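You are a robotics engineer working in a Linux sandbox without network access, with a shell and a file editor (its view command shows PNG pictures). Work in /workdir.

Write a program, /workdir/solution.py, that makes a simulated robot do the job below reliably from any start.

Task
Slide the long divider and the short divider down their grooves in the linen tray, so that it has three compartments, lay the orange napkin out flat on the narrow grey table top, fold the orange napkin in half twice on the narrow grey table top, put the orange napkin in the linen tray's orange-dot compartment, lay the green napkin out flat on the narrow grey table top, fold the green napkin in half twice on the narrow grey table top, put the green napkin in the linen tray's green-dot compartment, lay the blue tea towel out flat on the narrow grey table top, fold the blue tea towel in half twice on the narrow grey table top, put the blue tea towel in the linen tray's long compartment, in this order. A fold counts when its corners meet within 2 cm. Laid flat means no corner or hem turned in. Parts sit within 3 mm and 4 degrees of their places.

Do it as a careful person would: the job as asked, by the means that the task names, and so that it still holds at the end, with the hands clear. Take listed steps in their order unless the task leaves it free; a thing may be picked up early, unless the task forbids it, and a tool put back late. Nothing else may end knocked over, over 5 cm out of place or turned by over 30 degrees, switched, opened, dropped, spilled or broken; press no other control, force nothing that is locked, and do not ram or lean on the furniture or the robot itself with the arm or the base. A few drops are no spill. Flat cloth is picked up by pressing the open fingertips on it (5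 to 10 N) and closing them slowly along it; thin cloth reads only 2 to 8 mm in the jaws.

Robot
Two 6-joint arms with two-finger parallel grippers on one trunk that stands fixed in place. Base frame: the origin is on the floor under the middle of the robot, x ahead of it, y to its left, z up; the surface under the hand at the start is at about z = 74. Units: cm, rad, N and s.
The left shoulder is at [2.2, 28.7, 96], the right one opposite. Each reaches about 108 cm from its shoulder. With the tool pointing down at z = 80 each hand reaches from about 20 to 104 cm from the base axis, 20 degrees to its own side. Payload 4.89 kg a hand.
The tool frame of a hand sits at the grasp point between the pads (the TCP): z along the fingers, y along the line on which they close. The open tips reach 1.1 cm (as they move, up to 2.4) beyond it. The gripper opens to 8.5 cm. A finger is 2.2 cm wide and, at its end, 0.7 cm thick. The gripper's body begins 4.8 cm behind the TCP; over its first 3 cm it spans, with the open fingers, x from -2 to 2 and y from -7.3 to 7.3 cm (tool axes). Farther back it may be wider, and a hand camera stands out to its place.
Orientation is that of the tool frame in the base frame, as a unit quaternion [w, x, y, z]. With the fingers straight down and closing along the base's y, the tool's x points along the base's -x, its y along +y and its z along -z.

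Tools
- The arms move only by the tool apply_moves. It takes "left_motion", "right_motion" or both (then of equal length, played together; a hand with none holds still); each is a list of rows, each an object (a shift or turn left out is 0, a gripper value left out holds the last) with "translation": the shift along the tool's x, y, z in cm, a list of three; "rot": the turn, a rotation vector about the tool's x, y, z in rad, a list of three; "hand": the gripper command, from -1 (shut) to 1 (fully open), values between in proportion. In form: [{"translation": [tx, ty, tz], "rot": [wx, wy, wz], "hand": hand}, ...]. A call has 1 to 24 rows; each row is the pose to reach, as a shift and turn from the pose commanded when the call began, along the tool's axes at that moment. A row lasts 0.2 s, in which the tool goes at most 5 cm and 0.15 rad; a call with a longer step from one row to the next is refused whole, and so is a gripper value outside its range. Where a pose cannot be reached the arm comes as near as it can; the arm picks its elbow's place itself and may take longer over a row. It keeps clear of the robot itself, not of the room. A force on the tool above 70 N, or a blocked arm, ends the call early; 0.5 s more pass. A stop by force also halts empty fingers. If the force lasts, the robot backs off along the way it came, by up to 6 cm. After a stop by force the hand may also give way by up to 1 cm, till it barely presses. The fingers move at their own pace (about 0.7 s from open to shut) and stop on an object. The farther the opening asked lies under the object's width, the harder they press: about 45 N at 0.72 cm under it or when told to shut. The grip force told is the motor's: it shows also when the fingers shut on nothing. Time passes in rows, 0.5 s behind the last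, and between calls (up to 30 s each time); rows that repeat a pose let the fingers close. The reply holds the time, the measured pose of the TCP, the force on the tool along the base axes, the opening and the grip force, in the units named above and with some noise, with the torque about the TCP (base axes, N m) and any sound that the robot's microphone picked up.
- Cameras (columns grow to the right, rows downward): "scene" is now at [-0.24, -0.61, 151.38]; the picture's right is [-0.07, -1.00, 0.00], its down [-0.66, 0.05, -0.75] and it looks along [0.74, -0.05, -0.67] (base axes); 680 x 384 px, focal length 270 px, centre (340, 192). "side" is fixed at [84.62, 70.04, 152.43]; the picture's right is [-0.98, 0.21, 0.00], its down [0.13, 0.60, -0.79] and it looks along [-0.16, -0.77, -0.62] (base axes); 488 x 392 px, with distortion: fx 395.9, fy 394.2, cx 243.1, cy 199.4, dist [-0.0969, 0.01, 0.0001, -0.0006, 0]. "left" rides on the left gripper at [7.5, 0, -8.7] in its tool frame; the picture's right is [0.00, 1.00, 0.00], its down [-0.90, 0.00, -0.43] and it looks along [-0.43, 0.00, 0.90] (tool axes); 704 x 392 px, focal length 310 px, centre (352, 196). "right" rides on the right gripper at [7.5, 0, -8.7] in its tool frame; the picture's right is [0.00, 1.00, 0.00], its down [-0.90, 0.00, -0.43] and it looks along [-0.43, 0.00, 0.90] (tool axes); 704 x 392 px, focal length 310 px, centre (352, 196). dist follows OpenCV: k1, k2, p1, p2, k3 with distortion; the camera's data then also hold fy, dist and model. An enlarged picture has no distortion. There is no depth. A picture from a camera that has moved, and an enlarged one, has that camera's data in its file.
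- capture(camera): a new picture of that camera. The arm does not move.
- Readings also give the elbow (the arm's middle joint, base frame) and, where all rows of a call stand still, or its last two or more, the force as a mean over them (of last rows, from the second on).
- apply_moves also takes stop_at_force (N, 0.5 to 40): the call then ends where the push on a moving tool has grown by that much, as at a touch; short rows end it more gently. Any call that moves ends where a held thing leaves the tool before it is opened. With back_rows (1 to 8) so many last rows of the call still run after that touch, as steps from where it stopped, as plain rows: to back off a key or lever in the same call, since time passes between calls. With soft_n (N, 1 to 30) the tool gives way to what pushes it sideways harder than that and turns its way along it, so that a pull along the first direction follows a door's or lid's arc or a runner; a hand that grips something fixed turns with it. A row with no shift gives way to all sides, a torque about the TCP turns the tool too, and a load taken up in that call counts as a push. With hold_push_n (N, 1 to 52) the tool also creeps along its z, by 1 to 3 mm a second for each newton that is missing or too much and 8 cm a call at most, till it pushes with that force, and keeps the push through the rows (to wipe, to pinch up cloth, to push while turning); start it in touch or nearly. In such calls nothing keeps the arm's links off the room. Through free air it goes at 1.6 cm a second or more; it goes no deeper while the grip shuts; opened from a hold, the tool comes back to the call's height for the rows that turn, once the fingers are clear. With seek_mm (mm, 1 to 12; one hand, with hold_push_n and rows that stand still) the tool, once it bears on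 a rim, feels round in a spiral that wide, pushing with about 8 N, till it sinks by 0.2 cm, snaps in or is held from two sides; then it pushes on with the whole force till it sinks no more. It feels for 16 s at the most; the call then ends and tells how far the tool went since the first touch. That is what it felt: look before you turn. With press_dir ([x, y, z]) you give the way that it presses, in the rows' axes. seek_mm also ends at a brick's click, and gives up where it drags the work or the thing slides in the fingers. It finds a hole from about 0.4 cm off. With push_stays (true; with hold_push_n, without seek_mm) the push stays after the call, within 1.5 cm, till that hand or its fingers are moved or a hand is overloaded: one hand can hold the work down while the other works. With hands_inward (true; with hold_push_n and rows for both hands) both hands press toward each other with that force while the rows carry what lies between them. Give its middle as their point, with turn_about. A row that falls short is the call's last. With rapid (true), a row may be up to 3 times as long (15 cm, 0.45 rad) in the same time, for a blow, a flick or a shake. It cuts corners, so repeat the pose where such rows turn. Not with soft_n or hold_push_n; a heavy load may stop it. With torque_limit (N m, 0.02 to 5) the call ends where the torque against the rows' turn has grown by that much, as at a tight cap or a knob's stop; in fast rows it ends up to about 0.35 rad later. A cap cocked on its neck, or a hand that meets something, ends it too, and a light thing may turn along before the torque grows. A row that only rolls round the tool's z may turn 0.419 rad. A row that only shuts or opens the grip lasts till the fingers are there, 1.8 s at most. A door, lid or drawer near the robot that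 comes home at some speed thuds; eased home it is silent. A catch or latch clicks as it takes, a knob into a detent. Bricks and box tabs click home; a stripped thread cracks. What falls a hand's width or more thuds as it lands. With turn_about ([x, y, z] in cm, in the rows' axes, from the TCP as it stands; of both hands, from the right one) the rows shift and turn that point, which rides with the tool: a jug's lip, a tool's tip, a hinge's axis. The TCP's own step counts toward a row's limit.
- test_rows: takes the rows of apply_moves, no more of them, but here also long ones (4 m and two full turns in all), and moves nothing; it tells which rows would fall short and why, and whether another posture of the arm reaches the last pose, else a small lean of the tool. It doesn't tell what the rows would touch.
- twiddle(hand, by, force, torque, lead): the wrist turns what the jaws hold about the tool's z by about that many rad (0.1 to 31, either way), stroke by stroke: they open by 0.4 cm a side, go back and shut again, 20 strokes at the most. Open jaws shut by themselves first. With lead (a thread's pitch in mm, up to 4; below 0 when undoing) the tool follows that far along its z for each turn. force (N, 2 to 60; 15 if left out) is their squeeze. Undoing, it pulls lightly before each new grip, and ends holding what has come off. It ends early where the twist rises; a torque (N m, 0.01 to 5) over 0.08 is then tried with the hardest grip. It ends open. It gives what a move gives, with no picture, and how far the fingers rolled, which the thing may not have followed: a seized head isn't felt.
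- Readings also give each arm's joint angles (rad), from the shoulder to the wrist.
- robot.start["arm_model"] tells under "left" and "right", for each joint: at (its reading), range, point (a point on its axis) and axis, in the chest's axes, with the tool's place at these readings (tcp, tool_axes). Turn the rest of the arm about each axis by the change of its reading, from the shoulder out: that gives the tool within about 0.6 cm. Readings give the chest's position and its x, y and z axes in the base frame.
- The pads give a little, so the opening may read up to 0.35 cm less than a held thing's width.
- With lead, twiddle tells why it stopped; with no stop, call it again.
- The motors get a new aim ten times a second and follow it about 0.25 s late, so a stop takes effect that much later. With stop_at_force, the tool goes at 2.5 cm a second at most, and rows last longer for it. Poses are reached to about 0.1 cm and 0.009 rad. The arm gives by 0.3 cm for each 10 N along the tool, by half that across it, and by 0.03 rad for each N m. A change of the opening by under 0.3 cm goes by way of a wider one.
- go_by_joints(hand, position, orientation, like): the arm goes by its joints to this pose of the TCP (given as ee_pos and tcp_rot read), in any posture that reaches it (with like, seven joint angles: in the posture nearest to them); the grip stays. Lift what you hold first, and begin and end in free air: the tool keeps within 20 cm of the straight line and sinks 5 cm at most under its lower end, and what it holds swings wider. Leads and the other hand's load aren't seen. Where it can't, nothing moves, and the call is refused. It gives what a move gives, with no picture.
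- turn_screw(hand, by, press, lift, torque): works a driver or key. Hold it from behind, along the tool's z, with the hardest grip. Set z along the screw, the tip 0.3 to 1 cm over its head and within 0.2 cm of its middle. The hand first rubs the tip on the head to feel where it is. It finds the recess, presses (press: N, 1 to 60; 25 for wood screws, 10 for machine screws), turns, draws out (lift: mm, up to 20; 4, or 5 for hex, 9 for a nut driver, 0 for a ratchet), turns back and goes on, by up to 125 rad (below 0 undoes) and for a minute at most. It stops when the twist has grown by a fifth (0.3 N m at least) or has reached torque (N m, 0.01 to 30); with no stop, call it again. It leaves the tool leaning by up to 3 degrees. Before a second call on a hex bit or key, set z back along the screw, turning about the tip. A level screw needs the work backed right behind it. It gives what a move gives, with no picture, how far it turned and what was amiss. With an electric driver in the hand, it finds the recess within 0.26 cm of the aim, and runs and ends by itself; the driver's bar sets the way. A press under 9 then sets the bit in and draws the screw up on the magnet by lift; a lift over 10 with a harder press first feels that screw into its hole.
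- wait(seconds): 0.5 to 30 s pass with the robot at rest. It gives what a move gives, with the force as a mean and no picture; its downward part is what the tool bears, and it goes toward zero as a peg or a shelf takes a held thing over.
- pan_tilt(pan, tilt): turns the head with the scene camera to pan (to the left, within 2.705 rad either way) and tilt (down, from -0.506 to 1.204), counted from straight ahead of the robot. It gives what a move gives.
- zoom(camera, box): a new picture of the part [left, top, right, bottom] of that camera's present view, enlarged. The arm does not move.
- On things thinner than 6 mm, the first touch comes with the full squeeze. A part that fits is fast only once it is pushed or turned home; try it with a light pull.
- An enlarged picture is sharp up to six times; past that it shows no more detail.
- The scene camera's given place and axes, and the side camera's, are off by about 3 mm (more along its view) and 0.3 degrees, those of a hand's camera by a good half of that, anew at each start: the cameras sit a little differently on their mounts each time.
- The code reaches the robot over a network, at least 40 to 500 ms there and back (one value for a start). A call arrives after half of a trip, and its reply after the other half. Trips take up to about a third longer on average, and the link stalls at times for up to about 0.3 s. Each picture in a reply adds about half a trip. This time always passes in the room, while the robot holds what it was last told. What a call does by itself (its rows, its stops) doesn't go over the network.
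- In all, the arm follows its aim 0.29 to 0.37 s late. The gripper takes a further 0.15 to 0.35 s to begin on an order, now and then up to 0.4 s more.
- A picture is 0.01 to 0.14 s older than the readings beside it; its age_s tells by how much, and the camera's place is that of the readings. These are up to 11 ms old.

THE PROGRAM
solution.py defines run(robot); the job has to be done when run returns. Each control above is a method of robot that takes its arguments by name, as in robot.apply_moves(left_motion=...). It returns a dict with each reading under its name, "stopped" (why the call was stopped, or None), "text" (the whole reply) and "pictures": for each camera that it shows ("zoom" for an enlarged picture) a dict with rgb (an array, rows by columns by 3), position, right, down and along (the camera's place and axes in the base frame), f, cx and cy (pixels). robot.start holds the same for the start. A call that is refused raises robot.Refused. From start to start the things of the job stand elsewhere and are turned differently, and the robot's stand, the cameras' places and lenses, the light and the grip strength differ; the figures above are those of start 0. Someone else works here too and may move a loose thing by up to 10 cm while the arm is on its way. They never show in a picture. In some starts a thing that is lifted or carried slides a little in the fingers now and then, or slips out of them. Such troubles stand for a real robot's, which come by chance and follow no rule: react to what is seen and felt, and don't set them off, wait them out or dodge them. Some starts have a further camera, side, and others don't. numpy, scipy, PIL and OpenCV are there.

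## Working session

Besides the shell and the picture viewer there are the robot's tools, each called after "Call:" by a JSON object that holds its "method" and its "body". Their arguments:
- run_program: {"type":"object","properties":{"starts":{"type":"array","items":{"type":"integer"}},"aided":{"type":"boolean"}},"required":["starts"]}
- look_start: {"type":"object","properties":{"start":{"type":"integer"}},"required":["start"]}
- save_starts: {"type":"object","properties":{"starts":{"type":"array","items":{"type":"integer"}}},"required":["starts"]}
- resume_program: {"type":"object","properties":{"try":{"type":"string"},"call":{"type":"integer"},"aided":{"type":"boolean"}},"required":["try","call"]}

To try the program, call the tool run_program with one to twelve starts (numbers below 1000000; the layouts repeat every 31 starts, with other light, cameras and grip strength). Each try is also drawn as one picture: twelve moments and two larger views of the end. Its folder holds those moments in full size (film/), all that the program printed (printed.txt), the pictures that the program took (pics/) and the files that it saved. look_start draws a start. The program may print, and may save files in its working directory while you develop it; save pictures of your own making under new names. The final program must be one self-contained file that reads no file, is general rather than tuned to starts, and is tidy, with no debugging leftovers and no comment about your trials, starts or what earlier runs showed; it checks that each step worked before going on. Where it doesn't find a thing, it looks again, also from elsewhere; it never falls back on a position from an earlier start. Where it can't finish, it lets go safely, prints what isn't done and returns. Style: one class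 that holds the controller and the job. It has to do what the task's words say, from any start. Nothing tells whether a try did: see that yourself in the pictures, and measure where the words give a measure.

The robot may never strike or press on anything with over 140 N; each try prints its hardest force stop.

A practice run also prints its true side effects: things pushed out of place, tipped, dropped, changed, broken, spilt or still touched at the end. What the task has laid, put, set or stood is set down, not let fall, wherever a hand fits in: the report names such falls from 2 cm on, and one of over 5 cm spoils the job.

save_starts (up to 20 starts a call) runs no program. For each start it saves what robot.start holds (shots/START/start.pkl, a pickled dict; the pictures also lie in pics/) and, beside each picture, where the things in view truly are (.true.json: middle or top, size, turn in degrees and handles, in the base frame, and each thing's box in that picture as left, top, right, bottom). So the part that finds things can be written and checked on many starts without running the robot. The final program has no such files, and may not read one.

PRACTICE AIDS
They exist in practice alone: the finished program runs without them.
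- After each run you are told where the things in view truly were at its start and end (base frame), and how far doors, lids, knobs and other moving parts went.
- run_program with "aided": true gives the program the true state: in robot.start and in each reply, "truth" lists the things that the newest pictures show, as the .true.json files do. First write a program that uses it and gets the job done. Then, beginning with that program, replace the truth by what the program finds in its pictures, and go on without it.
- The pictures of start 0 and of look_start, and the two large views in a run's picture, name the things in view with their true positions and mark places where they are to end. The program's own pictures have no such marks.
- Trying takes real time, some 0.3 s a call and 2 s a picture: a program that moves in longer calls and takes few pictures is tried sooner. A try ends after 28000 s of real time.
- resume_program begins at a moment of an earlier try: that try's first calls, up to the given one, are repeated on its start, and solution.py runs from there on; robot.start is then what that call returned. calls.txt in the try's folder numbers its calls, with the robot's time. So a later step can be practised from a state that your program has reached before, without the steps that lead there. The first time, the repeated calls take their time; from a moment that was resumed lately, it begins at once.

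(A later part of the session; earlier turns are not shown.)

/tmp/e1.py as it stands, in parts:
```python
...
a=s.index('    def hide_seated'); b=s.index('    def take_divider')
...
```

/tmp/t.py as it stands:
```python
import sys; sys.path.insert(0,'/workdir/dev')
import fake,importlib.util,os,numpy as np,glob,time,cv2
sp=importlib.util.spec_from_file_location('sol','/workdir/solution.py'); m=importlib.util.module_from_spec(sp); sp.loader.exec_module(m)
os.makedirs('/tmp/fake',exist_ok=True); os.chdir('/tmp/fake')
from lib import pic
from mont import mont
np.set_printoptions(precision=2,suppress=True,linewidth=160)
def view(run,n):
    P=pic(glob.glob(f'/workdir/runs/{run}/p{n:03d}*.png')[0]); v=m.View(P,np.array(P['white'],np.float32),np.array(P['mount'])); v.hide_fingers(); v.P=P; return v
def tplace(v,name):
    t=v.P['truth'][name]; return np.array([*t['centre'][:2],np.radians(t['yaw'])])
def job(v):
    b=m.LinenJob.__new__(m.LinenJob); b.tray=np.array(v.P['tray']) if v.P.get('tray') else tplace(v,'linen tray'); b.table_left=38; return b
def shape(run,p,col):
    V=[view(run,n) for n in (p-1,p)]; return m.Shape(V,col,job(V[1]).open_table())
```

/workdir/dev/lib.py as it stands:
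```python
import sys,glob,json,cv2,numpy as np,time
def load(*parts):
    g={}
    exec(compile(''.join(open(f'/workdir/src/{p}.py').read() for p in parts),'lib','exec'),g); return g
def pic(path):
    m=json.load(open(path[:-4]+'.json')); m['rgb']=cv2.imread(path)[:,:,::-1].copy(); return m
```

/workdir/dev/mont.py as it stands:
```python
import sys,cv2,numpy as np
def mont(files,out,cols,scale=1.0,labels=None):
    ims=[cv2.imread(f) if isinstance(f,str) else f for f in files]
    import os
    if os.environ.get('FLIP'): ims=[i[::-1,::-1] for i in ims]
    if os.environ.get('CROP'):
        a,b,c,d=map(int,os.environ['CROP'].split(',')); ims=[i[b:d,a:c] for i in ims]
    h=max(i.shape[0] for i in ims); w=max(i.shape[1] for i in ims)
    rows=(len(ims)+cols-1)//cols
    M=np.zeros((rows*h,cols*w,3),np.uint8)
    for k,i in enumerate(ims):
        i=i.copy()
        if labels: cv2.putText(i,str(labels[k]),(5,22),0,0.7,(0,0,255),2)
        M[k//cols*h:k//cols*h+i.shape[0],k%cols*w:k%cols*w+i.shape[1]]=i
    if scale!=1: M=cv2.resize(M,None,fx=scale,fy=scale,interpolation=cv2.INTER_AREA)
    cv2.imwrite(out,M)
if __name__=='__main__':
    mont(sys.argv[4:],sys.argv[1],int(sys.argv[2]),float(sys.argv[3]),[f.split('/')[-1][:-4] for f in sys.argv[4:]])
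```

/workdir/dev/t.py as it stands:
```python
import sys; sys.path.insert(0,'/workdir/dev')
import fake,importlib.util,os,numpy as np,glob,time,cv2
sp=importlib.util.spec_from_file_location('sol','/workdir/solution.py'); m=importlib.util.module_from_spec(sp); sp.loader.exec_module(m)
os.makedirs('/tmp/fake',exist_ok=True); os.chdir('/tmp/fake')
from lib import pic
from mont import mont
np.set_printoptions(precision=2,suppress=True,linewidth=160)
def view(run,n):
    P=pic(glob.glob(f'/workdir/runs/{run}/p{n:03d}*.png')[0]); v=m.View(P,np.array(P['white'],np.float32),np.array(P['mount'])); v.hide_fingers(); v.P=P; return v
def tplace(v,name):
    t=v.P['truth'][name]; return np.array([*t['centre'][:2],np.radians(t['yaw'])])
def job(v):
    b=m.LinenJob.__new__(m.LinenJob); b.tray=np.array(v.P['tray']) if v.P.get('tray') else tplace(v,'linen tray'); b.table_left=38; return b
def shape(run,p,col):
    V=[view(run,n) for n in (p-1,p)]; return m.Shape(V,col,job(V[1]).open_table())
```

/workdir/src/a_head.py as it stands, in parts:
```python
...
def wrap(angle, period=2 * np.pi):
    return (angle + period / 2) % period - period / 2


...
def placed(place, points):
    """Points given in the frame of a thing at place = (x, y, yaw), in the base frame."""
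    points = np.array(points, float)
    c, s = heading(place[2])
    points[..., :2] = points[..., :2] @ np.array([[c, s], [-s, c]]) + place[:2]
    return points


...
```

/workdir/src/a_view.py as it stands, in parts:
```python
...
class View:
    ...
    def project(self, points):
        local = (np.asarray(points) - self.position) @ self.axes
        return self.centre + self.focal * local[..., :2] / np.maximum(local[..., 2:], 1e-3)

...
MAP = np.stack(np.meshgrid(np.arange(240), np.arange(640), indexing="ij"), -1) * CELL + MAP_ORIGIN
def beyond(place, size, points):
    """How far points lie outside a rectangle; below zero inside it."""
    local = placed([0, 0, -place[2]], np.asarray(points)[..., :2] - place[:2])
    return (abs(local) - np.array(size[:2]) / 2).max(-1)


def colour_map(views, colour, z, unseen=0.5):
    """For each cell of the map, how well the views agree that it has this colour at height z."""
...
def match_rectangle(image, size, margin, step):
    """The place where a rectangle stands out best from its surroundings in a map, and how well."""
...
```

View /tmp/a.png

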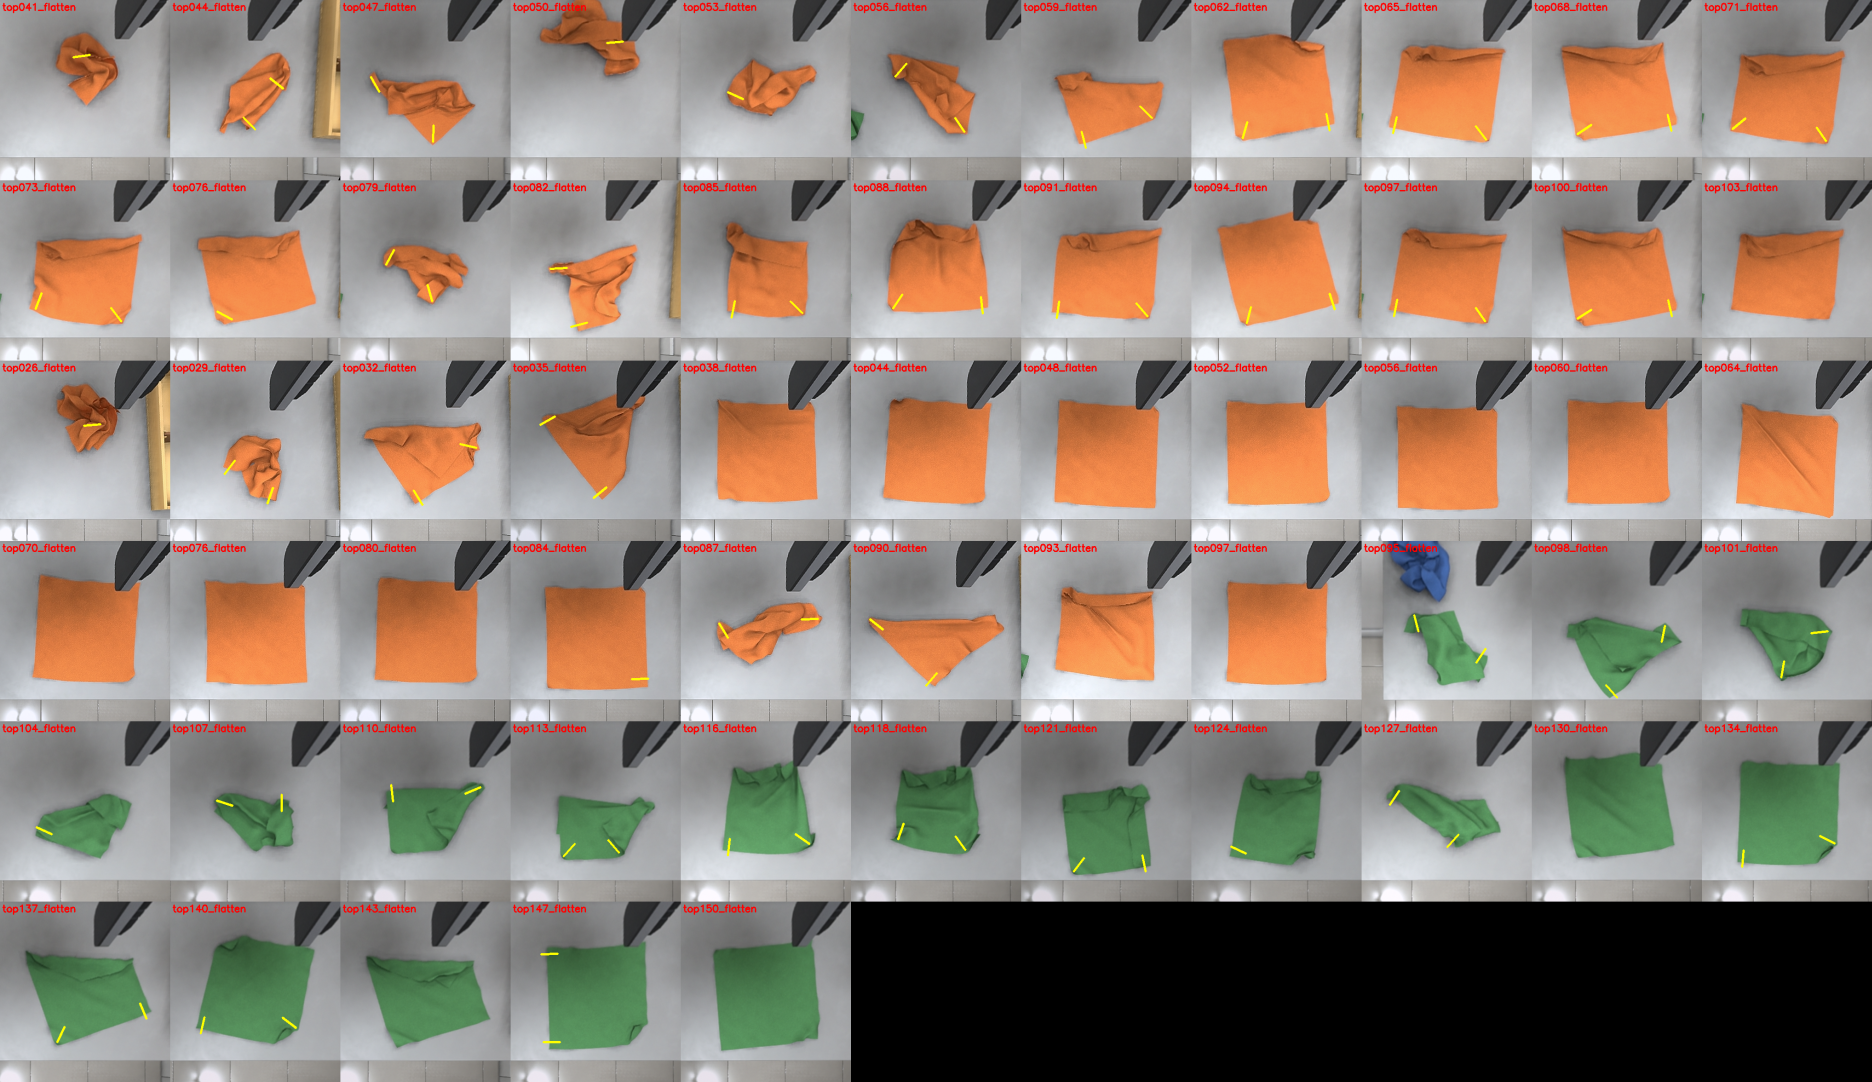

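```bash
cd /workdir && grep -hE "intray|STOWED" runs/031_start*/log.txt | cut -c1-170 | awk '{$2="";$3="";print}' | grep -E "intray" | awk '{print $4,$5,$6,$7}' | column -c 200; grep -E "intray|STOWED" runs/031_start42/log.txt | cut -c1-160| tail -9; FLIP=1 python3 dev/mont.py /tmp/a.png 4 0.66 $(ls runs/031_start42/*_is_stowed.png | tail -12)
```

```text
994 2005 c560 p165 intray False 0.88 [21.5,12.7,22.2,14.6] [0.7,0.5,0.4,0.8]
998 2008 c562 p166 intray False 0.72 [16.1,14.8,17.0,14.8] [0.5,0.5,0.6,0.7]
998 2010 c564 p168 STOWED False [[6.9,14.9,75.4],[-6.4,13.9,76.0],[-5.2,-7.7,74.8],[9.1,-6.0,75.7]]
1489 3307 c807 p237 intray False 0.85 [22.3,12.4,22.2,13.2] [0.4,0.5,0.4,0.6]
1493 3311 c809 p238 intray False 0.77 [17.5,14.9,17.4,14.7] [0.5,0.5,0.6,0.4]
1493 3313 c811 p240 STOWED False [[-7.7,13.7,75.8],[-6.5,-8.1,74.8],[7.6,-7.5,76.7],[6.9,14.3,76.2]]
2278 4952 c1197 p341 intray False 0.87 [22.5,12.8,21.9,13.4] [0.4,0.4,0.3,0.3]
2282 4955 c1199 p342 intray False 0.76 [17.9,15.0,17.3,14.4] [0.4,0.4,0.8,0.4]
2282 4957 c1201 p344 STOWED False [[-7.6,14.0,75.4],[-6.5,-7.5,74.8],[7.2,-7.0,77.3],[7.2,14.4,76.5]]bash: column: command not found
```

View /tmp/a.png

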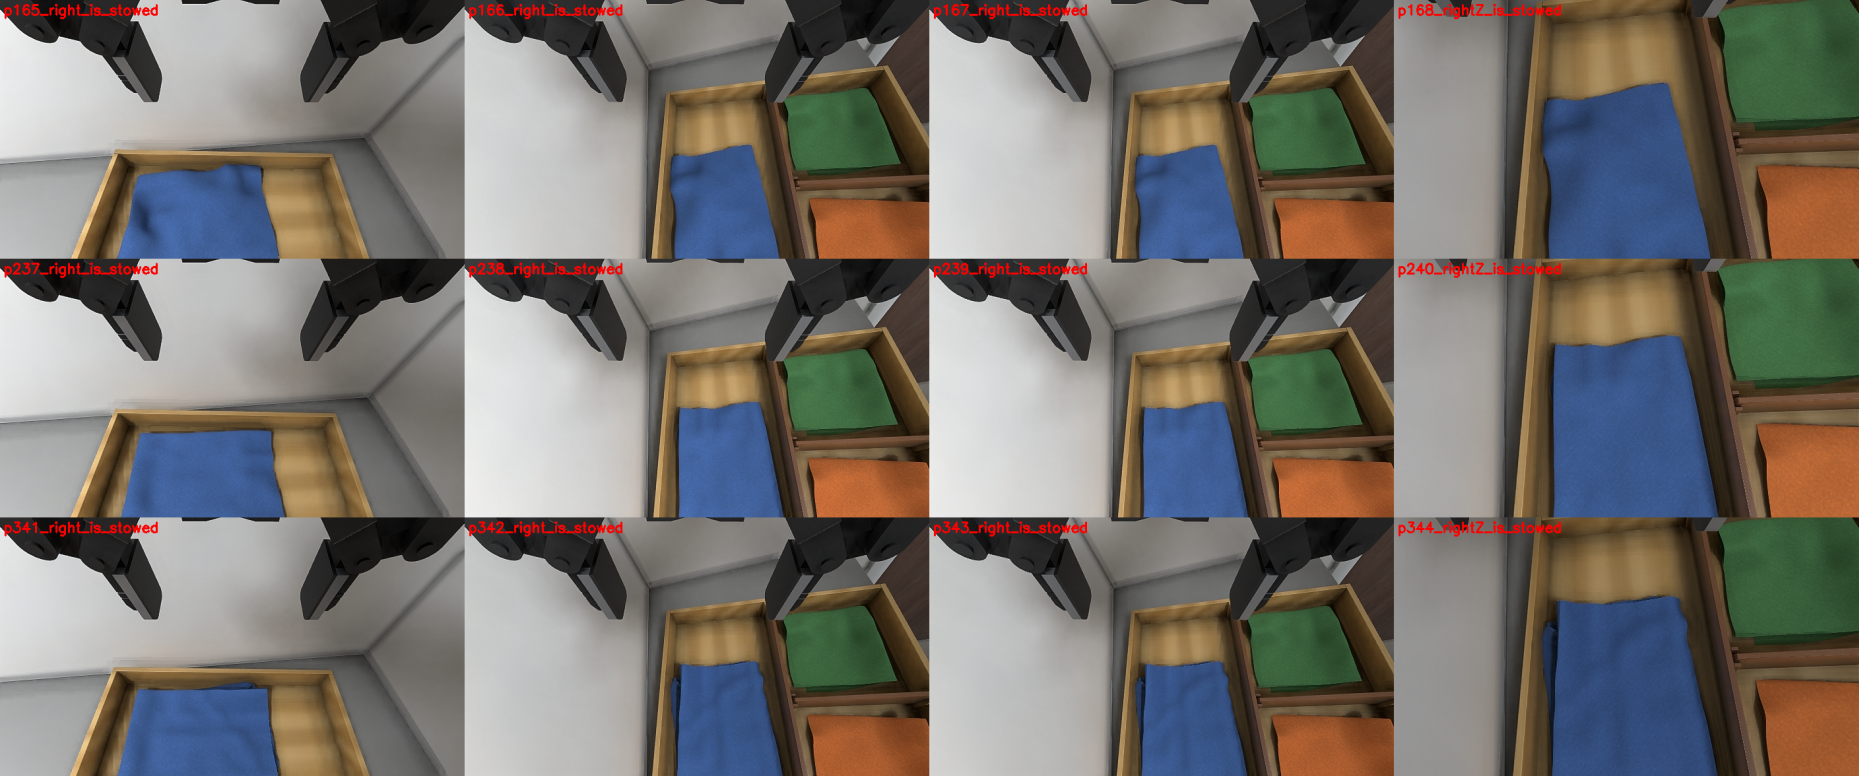

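```bash
cd /workdir && cut -c1-210 runs/031_start38/log.txt | head -70; ls runs/031_start38 | grep png | head -40 | tr '\n' ' '
```

```text
3 6 c3 p2 fit [0.19,0.25,0.02] 1.0
20 22 c10 p5 fit [-0.01,-0.09,-0.0] 0.99
20 22 c10 p5 > fit_divider long
27 29 c14 p7 < spot_divider ([69.5,-10.75,3.08] True)
31 34 c16 p8 < find_divider ([69.6,-10.23,6.22] v)
39 41 c19 p8 grip r [69.62,-6.2,76.21,1.51,0.01,-0.0] F [0.0,-0.0,0.0] gap 0.58 gf 35
44 49 c23 p9 fit [0.0,0.0,0.0] 0.0
44 49 c23 p9 TRAY CHANGED False [0.0,0.0,0.0]
52 59 c27 p11 fit [-0.0,-0.01,0.0] 0.96
69 79 c44 p11 < probe_grooves None
81 93 c49 p11 height -0.03 True
86 96 c51 p11 height -0.02 True
88 99 c53 p12 < press_home True
88 99 c53 p12 > fit_divider short
95 106 c57 p14 < spot_divider ([72.5,-10.75,3.08] True)
95 107 c57 p14 > move_heap right (92.29 -20.08)
106 132 c60 p14 grip r [85.35,-21.22,74.3,0.09,0.01,0.01] F [0.0,0.0,9.0] gap 0.84 gf 33
119 174 c66 p16 < spot_divider ([82.25,-12.5,0.85] False)
119 174 c66 p16 > move_heap right (96 -18.99)
131 208 c69 p16 grip r [92.45,-20.26,74.69,0.1,0.01,-0.0] F [0.0,0.0,5.0] gap 0.53 gf 25
145 247 c75 p18 < spot_divider ([83.0,-16.25,0.55] False)
145 248 c75 p18 > recover short (long) [83.0,-16.25,0.55]
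162 264 c81 p21 plate [83.14,-16.21,74.27] [0.24,0.11,0.97] [-0.53,0.85,0.03] 0.95 ([81.9,-59.2,77.0,-1.5] [83.0,-16.1,74.6,-2.81])
162 264 c81 p21 > carry [83.14,-16.21,0.56] 4.79 1.21 [82.51,-67.81,4.78] 73.31
170 272 c84 p21 grip r [82.7,-15.21,75.68,-1.01,0.01,0.01] F [-1.0,-0.0,12.0] gap 0.03 gf 26
170 272 c84 p21 SETBACK the fingers did not close on the thing's sides (fit_divider recover carry)
174 276 c86 p21 > fit_divider short
181 287 c90 p23 < spot_divider ([85.25,-15.0,0.38] False)
181 287 c90 p23 > recover short (long) [85.25,-15.0,0.38]
197 304 c96 p26 plate [85.54,-14.98,74.0] [0.24,0.04,0.97] [-0.37,0.93,0.05] 0.96 ([81.9,-59.2,77.0,-1.5] [85.3,-14.7,74.3,-2.84])
197 304 c96 p26 > carry [85.54,-14.98,0.38] 4.81 1.21 [82.51,-67.81,4.78] 73.07
206 314 c99 p26 grip r [85.12,-14.02,75.45,-1.19,0.0,0.0] F [-3.0,-1.0,11.0] gap 0.65 gf 35
207 317 c100 p26 STOP stopped in row 2 (right hand): the held thing left the tool; the commanded pose is now the
207 317 c100 p26 SETBACK stopped in row 2 (right hand): the held thing left the tool; the commanded pose is now the measured one (fit_divider recover carry set_down rise move)
210 319 c102 p26 > fit_divider short
217 332 c106 p28 < spot_divider ([87.75,-14.0,0.3] False)
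217 332 c106 p28 > move_heap right (96 -16.86)
229 368 c109 p28 grip r [93.77,-18.57,74.35,0.11,0.02,0.01] F [0.0,1.0,6.0] gap 0.56 gf 23
241 411 c115 p30 < spot_divider ([86.75,-14.0,0.2] False)
241 411 c115 p30 > move_heap right (96 -13.99)
254 419 c118 p30 grip r [87.14,-13.2,74.56,0.18,-0.0,0.0] F [-1.0,-0.0,8.0] gap 0.0 gf 26
255 420 c119 p30 STOP stopped in row 3 (right hand): the held thing left the tool; the commanded pose is now the
255 420 c119 p30 SETBACK stopped in row 3 (right hand): the held thing left the tool; the commanded pose is now the measured one (fit_divider uncover move_heap move)
258 422 c121 p30 > fit_divider short
265 431 c125 p32 < spot_divider ([86.75,-13.75,0.2] False)
265 432 c125 p32 > recover short (long) [86.75,-13.75,0.2]
280 445 c131 p35 plate [87.14,-13.85,74.01] [-0.21,-0.01,-0.98] [-0.21,0.98,0.04] 0.95 ([81.9,-59.2,77.0,-1.5] [87.0,-13.7,74.3,-3.0])
280 445 c131 p35 > carry [87.14,-13.85,0.21] 4.82 1.21 [82.51,-67.81,4.78] 73.06
289 456 c134 p35 grip r [87.04,-12.74,75.68,-1.36,-0.0,0.0] F [-3.0,-0.0,12.0] gap 0.0 gf 26
289 456 c134 p35 SETBACK the fingers did not close on the thing's sides (fit_divider recover carry)
293 460 c136 p35 > fit_divider short
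301 469 c140 p37 < spot_divider ([89.75,-13.0,0.25] False)
301 470 c140 p37 > recover short (long) [89.75,-13.0,0.25]
316 481 c146 p40 plate [90.26,-12.9,74.0] [-0.19,-0.02,-0.98] [-0.29,0.96,0.04] 0.88 ([81.9,-59.2,77.0,-1.5] [90.1,-12.8,74.3,-2.93])
316 481 c146 p40 > carry [90.26,-12.9,0.29] 4.83 1.21 [82.51,-67.81,4.78] 73.05
325 490 c149 p40 grip r [89.95,-11.62,75.67,-1.28,0.01,-0.0] F [-3.0,-1.0,11.0] gap 0.0 gf 26
325 490 c149 p40 SETBACK the fingers did not close on the thing's sides (fit_divider recover carry)
329 495 c151 p40 > fit_divider short
336 503 c155 p42 < spot_divider ([93.0,-12.5,0.1] False)
336 504 c155 p42 > recover short (long) [93.0,-12.5,0.1]
351 515 c161 p45 plate [93.48,-12.43,74.0] [0.21,-0.03,0.98] [-0.11,0.99,0.05] 0.85 ([81.9,-59.2,77.0,-1.5] [93.3,-12.2,74.3,-3.12])
351 515 c161 p45 > carry [93.48,-12.43,0.11] 4.83 1.21 [82.51,-67.81,4.78] 73.07
360 523 c164 p45 grip r [93.27,-11.26,75.7,1.68,0.09,0.02] F [-2.0,-0.0,8.0] gap 0.0 gf 27
360 523 c164 p45 SETBACK the fingers did not close on the thing's sides (fit_divider recover carry)
367 527 c167 p45 END
film.png p001_left_survey.png p002_right_survey.png p003_right_measure_tray.png p004_right_measure_tray.png p005_right_measure_tray.png p006_left_survey.png p007_right_survey.png p008_right_find_divider.png p009_right_check_tray.png p010_right_check_tray.png p011_right_check_tray.png p012_right_press_home.png p013_left_survey.png p014_right_survey.png p015_left_survey.png p016_right_survey.png p017_left_survey.png p018_right_survey.png p019_right_recover.png p020_right_recover.png p021_right_recover.png p022_left_survey.png p023_right_survey.png p024_right_recover.png p025_right_recover.png p026_right_recover.png p027_left_survey.png p028_right_survey.png p029_left_survey.png p030_right_survey.png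 p031_left_survey.png p032_right_survey.png p033_right_recover.png p034_right_recover.png p035_right_recover.png p036_left_survey.png p037_right_survey.png p038_right_recover.png p039_right_recover.png 
```

```bash
cd /workdir && grep -hE "fit|TRAY" runs/031_start4[4-7]/log.txt | grep -v fit_div | cut -c1-120 | head -60; grep -c move_heap runs/03[01]*/log.txt | tr '\n' ' '
```

```text
2 4 c3 p2 fit [0.03,-0.02,-0.01] 1.0
19 20 c10 p5 fit [0.07,-0.18,0.0] 0.98
47 49 c23 p9 fit [0.0,0.0,0.0] 0.0
47 49 c23 p9 TRAY CHANGED False [0.0,0.0,0.0]
54 60 c27 p11 fit [-0.02,-0.02,0.0] 0.96
146 158 c92 p16 fit [-0.23,0.3,0.01] 0.22
146 158 c92 p16 TRAY CHANGED False [0.0,0.0,0.0]
152 167 c96 p18 fit [-0.04,-0.03,0.0] 0.97
587 1094 c315 p79 fit [-0.03,-0.6,0.0] 0.86
587 1094 c315 p79 TRAY CHANGED True [-0.03,-0.6,0.0]
596 1121 c319 p81 fit [-0.03,-0.02,0.0] 0.99
962 1885 c514 p143 fit [0.11,-0.34,0.02] 0.59
962 1886 c514 p143 TRAY CHANGED False [0.0,0.0,0.0]
972 1920 c518 p145 fit [-0.03,-0.03,0.0] 0.98
1452 3341 c762 p222 fit [0.03,0.04,-0.0] 1.0
2 4 c3 p2 fit [0.16,0.11,-0.02] 1.0
19 20 c10 p5 fit [-0.46,-0.02,-0.0] 0.98
50 53 c23 p9 fit [0.0,-0.0,0.0] 0.0
50 54 c23 p9 TRAY CHANGED False [0.0,0.0,0.0]
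57 63 c27 p11 fit [0.01,-0.01,0.0] 0.96
118 128 c64 p16 fit [0.0,0.0,0.0] 0.0
118 128 c64 p16 TRAY CHANGED False [0.0,0.0,0.0]
126 138 c68 p18 fit [-0.02,-0.03,-0.0] 0.99
483 867 c253 p71 fit [0.03,0.05,-0.0] 0.95
1012 1917 c512 p145 fit [-0.03,0.04,-0.0] 0.94
1589 3535 c794 p230 fit [-0.01,0.01,0.0] 0.93
2 4 c3 p2 fit [0.12,0.08,-0.0] 1.0
20 19 c10 p5 fit [-0.13,-0.06,-0.0] 0.98
46 45 c23 p9 fit [0.0,0.0,0.0] 0.0
46 46 c23 p9 TRAY CHANGED False [0.0,0.0,0.0]
54 56 c27 p11 fit [-0.02,-0.03,-0.0] 0.95
117 123 c62 p16 fit [0.02,-0.04,-0.0] 0.96
672 1178 c336 p88 fit [-0.0,0.01,0.0] 1.0
1410 2808 c672 p180 fit [0.07,0.09,-0.0] 1.0
2110 4489 c1014 p285 fit [0.03,0.14,-0.0] 0.97
2 4 c3 p2 fit [0.19,0.15,0.01] 1.0
20 20 c10 p5 fit [-0.22,0.0,-0.0] 0.99
44 45 c23 p9 fit [0.0,0.0,0.0] 0.0
44 45 c23 p9 TRAY CHANGED False [0.0,0.0,0.0]
181 194 c87 p24 fit [0.0,0.0,0.0] 0.0
181 195 c87 p24 TRAY CHANGED False [0.0,0.0,0.0]
188 206 c91 p26 fit [-0.03,-0.0,0.0] 0.96
250 280 c130 p31 fit [-0.03,0.01,-0.0] 0.96
1148 2131 c577 p141 fit [0.01,0.12,-0.0] 1.0
1451 2908 c747 p196 fit [-0.03,0.02,-0.0] 0.98
1798 3910 c935 p259 fit [0.01,0.03,-0.0] 0.94
runs/030_start31/log.txt:1 runs/030_start32/log.txt:1 runs/030_start33/log.txt:1 runs/030_start34/log.txt:2 runs/030_start35/log.txt:0 runs/030_start36/log.txt:2 runs/030_start37/log.txt:2 runs/030_start38/log.txt:1 runs/030_start39/log.txt:1 runs/030_start40/log.txt:0 runs/030_start41/log.txt:1 runs/030_start42/log.txt:0 runs/031_start35/log.txt:1 runs/031_start38/log.txt:5 runs/031_start40/log.txt:2 runs/031_start42/log.txt:4 runs/031_start43/log.txt:1 runs/031_start44/log.txt:1 runs/031_start45/log.txt:1 runs/031_start46/log.txt:1 runs/031_start47/log.txt:1 runs/031_start48/log.txt:1 runs/031_start49/log.txt:1 runs/031_start50/log.txt:1 
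```

```bash
cd /workdir && d=runs/031_start38; FLIP=1 python3 dev/mont.py /tmp/a.png 3 0.8 $d/p008*.png $d/p013*.png $d/p015*.png $d/p021*.png $d/p035*.png $d/p009*.png
```

```text
(no output)
```

View /tmp/a.png

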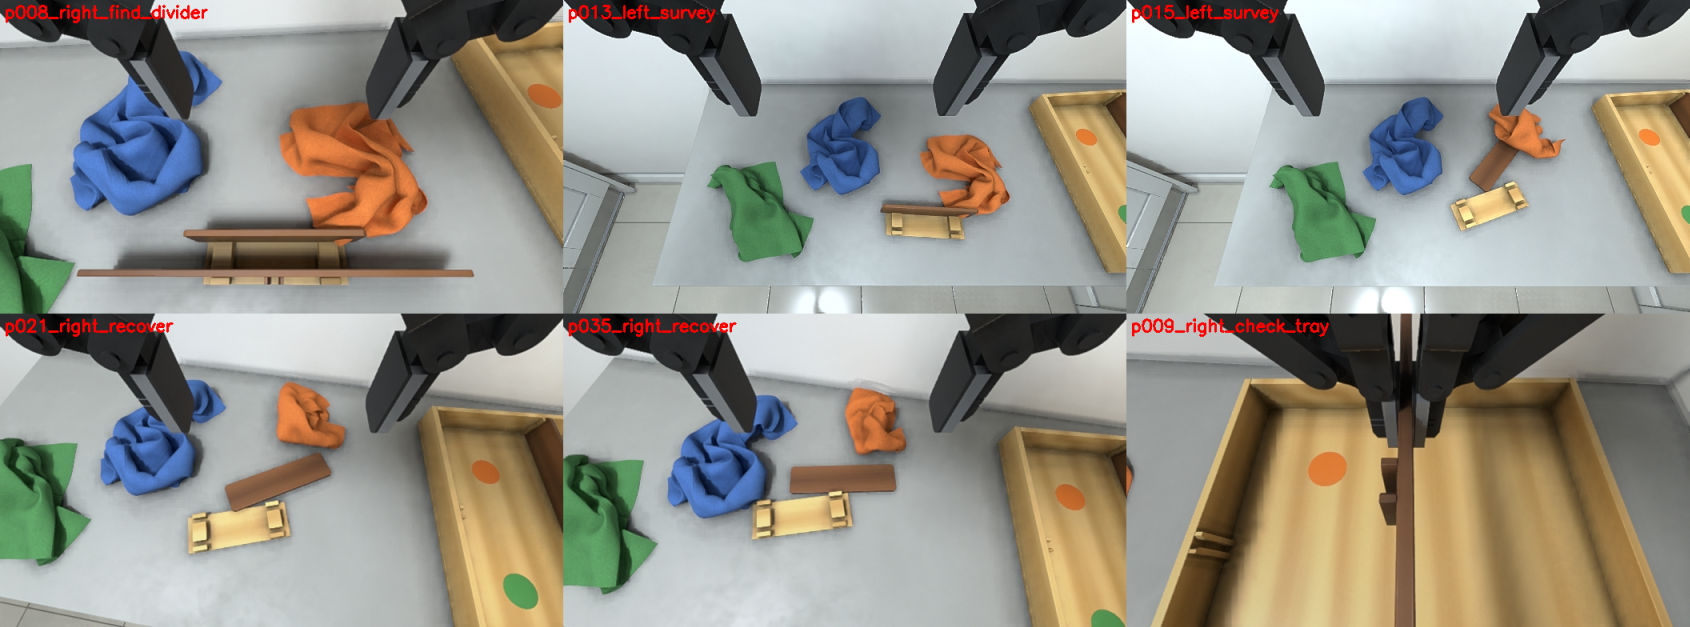

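```bash
cd /workdir && cat > /tmp/st.py <<'E'
import sys; sys.path.insert(0,'/workdir/dev')
from t import *
import glob
for d in sorted(glob.glob('/workdir/runs/029_*')+glob.glob('/workdir/runs/03[01]_*')):
    r=d.split('/')[-1]
    try: V=[view(r,1),view(r,2)]
    except Exception as e: continue
    b=job(V[1]); T=V[1].P['truth']
    name=[k for k in T if 'stand' in k or 'rack' in k]
    region = ((m.beyond(b.tray, m.TRAY_SIZE, m.MAP) > 2) & (m.MAP[..., 0] < m.TABLE_BACK - 2) & (m.MAP[..., 1] > b.tray[1]) & (m.MAP[..., 1] < 30))
    p,s=m.match_rectangle(m.colour_map(V,'wood',74.9)*region,m.STAND_SIZE,0.4,0.04)
    L,S=tplace(V[1],'long divider'),tplace(V[1],'short divider')
    mid=(L+S)/2
    print(r,name,round(s,2),(p-mid)[:2],round(m.wrap(p[2]-L[2],np.pi),2), m.placed([0,0,-m.wrap(L[2],np.pi)],(S-L)[:2]))
E
python3 /tmp/st.py
```

```text
029_start0 ['divider stand'] 0.56 [-0.05 -0.25] 0.02 [3.7  0.04]
029_start1 ['divider stand'] 0.54 [-0.35  0.  ] -0.04 [ 3.7  -0.04]
029_start10 ['divider stand'] 0.55 [ 0.2 -0.1] -0.01 [ 3.71 -0.01]
029_start11 ['divider stand'] 0.54 [-0.45  0.  ] -0.03 [ 3.7  -0.07]
029_start2 ['divider stand'] 0.58 [-0.2 -0.1] 0.02 [3.7  0.04]
029_start3 ['divider stand'] 0.51 [ 0.  -0.3] -0.05 [3.71 0.02]
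029_start4 ['divider stand'] 0.55 [ 0.15 -0.55] 0.01 [3.69 0.03]
029_start5 ['divider stand'] 0.52 [0.   0.15] -0.06 [3.7 0. ]
029_start6 ['divider stand'] 0.52 [-0.3 -0.3] -0.06 [ 3.63 -0.01]
029_start7 ['divider stand'] 0.46 [-0.4 -0.2] -0.07 [3.7  0.06]
029_start8 ['divider stand'] 0.53 [-0.25  0.15] -0.02 [ 3.71 -0.06]
029_start9 ['divider stand'] 0.78 [1.45 8.65] 0.09 [ 6.28 17.65]
030_start31 ['divider stand'] 0.55 [-0.05  0.  ] 0.06 [3.7  0.04]
030_start32 ['divider stand'] 0.55 [-0.35  0.  ] -0.04 [ 3.7  -0.04]
030_start33 ['divider stand'] 0.58 [-0.2   0.15] 0.06 [3.7  0.04]
030_start34 ['divider stand'] 0.51 [-0.5 -0.3] -0.05 [3.71 0.02]
030_start35 ['divider stand'] 0.51 [ 0.15 -0.3 ] 0.01 [3.69 0.03]
030_start36 ['divider stand'] 0.55 [-0.25  0.15] 0.04 [3.7 0. ]
030_start37 ['divider stand'] 0.51 [-0.3  -0.55] -0.06 [ 3.63 -0.01]
030_start38 ['divider stand'] 0.5 [-0.15 -0.2 ] -0.03 [3.7  0.06]
030_start39 ['divider stand'] 0.55 [-0.25 -0.1 ] -0.02 [ 3.71 -0.06]
030_start40 ['divider stand'] 0.79 [1.45 8.9 ] 0.09 [ 6.28 17.65]
030_start41 ['divider stand'] 0.55 [-0.05 -0.1 ] -0.01 [ 3.71 -0.01]
030_start42 ['divider stand'] 0.55 [-0.45  0.  ] 0.07 [ 3.7  -0.07]
031_start35 ['divider stand'] 0.51 [ 0.15 -0.3 ] 0.01 [3.69 0.03]
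031_start38 ['divider stand'] 0.51 [-0.15 -0.2 ] -0.03 [3.7  0.06]
031_start40 ['divider stand'] 0.79 [1.45 8.9 ] 0.09 [ 6.28 17.65]
031_start42 ['divider stand'] 0.55 [0.05 0.  ] -0.03 [ 3.7  -0.07]
031_start43 ['divider stand'] 0.52 [ 0.05 -0.3 ] -0.01 [ 3.72 -0.08]
031_start44 ['divider stand'] 0.52 [0.05 0.  ] 0.03 [3.67 0.06]
031_start45 ['divider stand'] 0.49 [-0.1  -0.15] 0.06 [ 3.73 -0.05]
031_start46 ['divider stand'] 0.53 [-0.3   0.05] -0.03 [3.7  0.03]
031_start47 ['divider stand'] 0.55 [ 0.15 -0.15] -0.03 [3.7  0.03]
031_start48 ['divider stand'] 0.56 [0.05 0.  ] -0.02 [ 3.71 -0.09]
031_start49 ['divider stand'] 0.56 [0. 0.] 0.01 [ 3.7  -0.03]
031_start50 ['divider stand'] 0.53 [ 0.  -0.5] 0.02 [ 3.71 -0.  ]
```

```bash
cd /workdir && cat > /tmp/st.py <<'E'
import sys; sys.path.insert(0,'/workdir/dev')
from t import *
import glob
for d in sorted(glob.glob('/workdir/runs/03[01]_*')):
    r=d.split('/')[-1]; out=[]
    ps=[int(l.split()[3][1:]) for l in open(d+'/log.txt') if 'stand_on_table None' in l]
    for p in ps[::2][:3]:
        try: V=[view(r,p-1),view(r,p)]
        except Exception as e: continue
        b=job(V[1])
        region = ((m.beyond(b.tray, m.TRAY_SIZE, m.MAP) > 2) & (m.MAP[..., 0] < m.TABLE_BACK - 2) & (m.MAP[..., 1] > b.tray[1]) & (m.MAP[..., 1] < 40))
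        p,s=m.match_rectangle(m.colour_map(V,'wood',74.9)*region,m.STAND_SIZE,0.4,0.04); out.append(round(float(s),2))
    print(r[4:],out,end='; ')
E
python3 /tmp/st.py
```

```text
start31 [0.36, 0.36, 0.34]; start32 [0.35, 0.35, 0.36]; start33 [0.34, 0.34, 0.35]; start34 [0.36, 0.36, 0.35]; start35 []; start36 [0.34, 0.34, 0.34]; start37 [0.35, 0.36, 0.36]; start38 []; start39 [0.36, 0.35, 0.36]; start40 []; start41 [0.34, 0.35, 0.35]; start42 []; start35 [0.35, 0.36, 0.34]; start38 []; start40 [0.35, 0.34, 0.34]; start42 [0.35, 0.36, 0.34]; start43 [0.36, 0.36, 0.35]; start44 [0.35, 0.35, 0.34]; start45 [0.35, 0.35, 0.34]; start46 [0.36, 0.36, 0.35]; start47 [0.35, 0.34, 0.35]; start48 [0.36, 0.35, 0.34]; start49 [0.36, 0.34, 0.34]; start50 [0.36, 0.35, 0.34]; 
```

```bash
cd /workdir && cat > /tmp/sil.py <<'E'
import sys; sys.path.insert(0,'/workdir/dev')
from t import *
from scipy.spatial.transform import Rotation as R
v=view('031_start44',73); n=v.P['now']
o=np.array(n['right_ee_pos']); A=R.from_quat(np.roll(n['right_tcp_rot'],-1)).as_matrix()
v2=view('031_start44',77); n2=v2.P['now']; o2=np.array(n2['right_ee_pos']); A2=R.from_quat(np.roll(n2['right_tcp_rot'],-1)).as_matrix()
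out=[]
for v,o,A in ((v,o,A),(v2,o2,A2)):
    s,w=np.meshgrid(np.arange(14,-3,-0.03),np.arange(-9,9,0.03),indexing='ij')
    P=o+(2.4-s)[...,None]*A[:,2]+w[...,None]*A[:,1]
    px=v.project(P).astype(np.float32); im=np.clip(cv2.remap(v.rgb,px[...,0],px[...,1],cv2.INTER_CUBIC)[:,:,::-1]**0.6*255,0,255).astype(np.uint8).copy()
    for k in range(-2,14,2): y=int((14-k)/0.03); cv2.line(im,(0,y),(600,y),(0,255,0),1); cv2.putText(im,str(k),(0,y),0,0.5,(0,0,255))
    for k in range(-8,9,2): x=int((k+9)/0.03); cv2.line(im,(x,0),(x,600),(0,255,0),1)
    out.append(im)
cv2.imwrite('/tmp/a.png',np.hstack(out))
E
ls runs/031_start44/p07[23]*png; python3 /tmp/sil.py 2>&1 | tail -3
```

```text
runs/031_start44/p072_right_bring_forward.png
runs/031_start44/p073_left_trial.png
  px=v.project(P).astype(np.float32); im=np.clip(cv2.remap(v.rgb,px[...,0],px[...,1],cv2.INTER_CUBIC)[:,:,::-1]**0.6*255,0,255).astype(np.uint8).copy()
/tmp/sil.py:11: RuntimeWarning: invalid value encountered in cast
  px=v.project(P).astype(np.float32); im=np.clip(cv2.remap(v.rgb,px[...,0],px[...,1],cv2.INTER_CUBIC)[:,:,::-1]**0.6*255,0,255).astype(np.uint8).copy()
```

View /tmp/a.png

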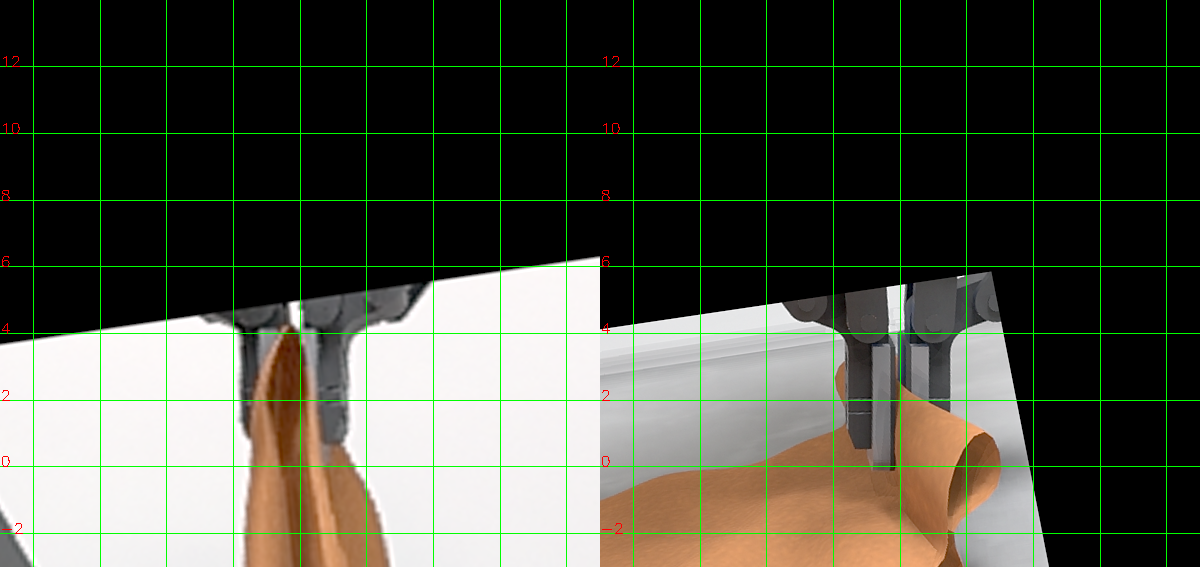

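```bash
cd /workdir && fs=""; for s in 35 40 42 43 44 45 46 47 48 49 50; do for f in $(ls runs/031_start$s/*leftZ_a[35].png); do python3 - $f <<'E' && fs="$fs $f"
import cv2,sys
im=cv2.imread(sys.argv[1]).astype(int); sys.exit(int(((im[...,0]-im[...,2])>50).mean()>0.03))
E
done; done; FLIP=1 CROP=0,30,640,330 python3 dev/mont.py /tmp/a.png 6 0.48 $fs
```

```text
(no output)
```

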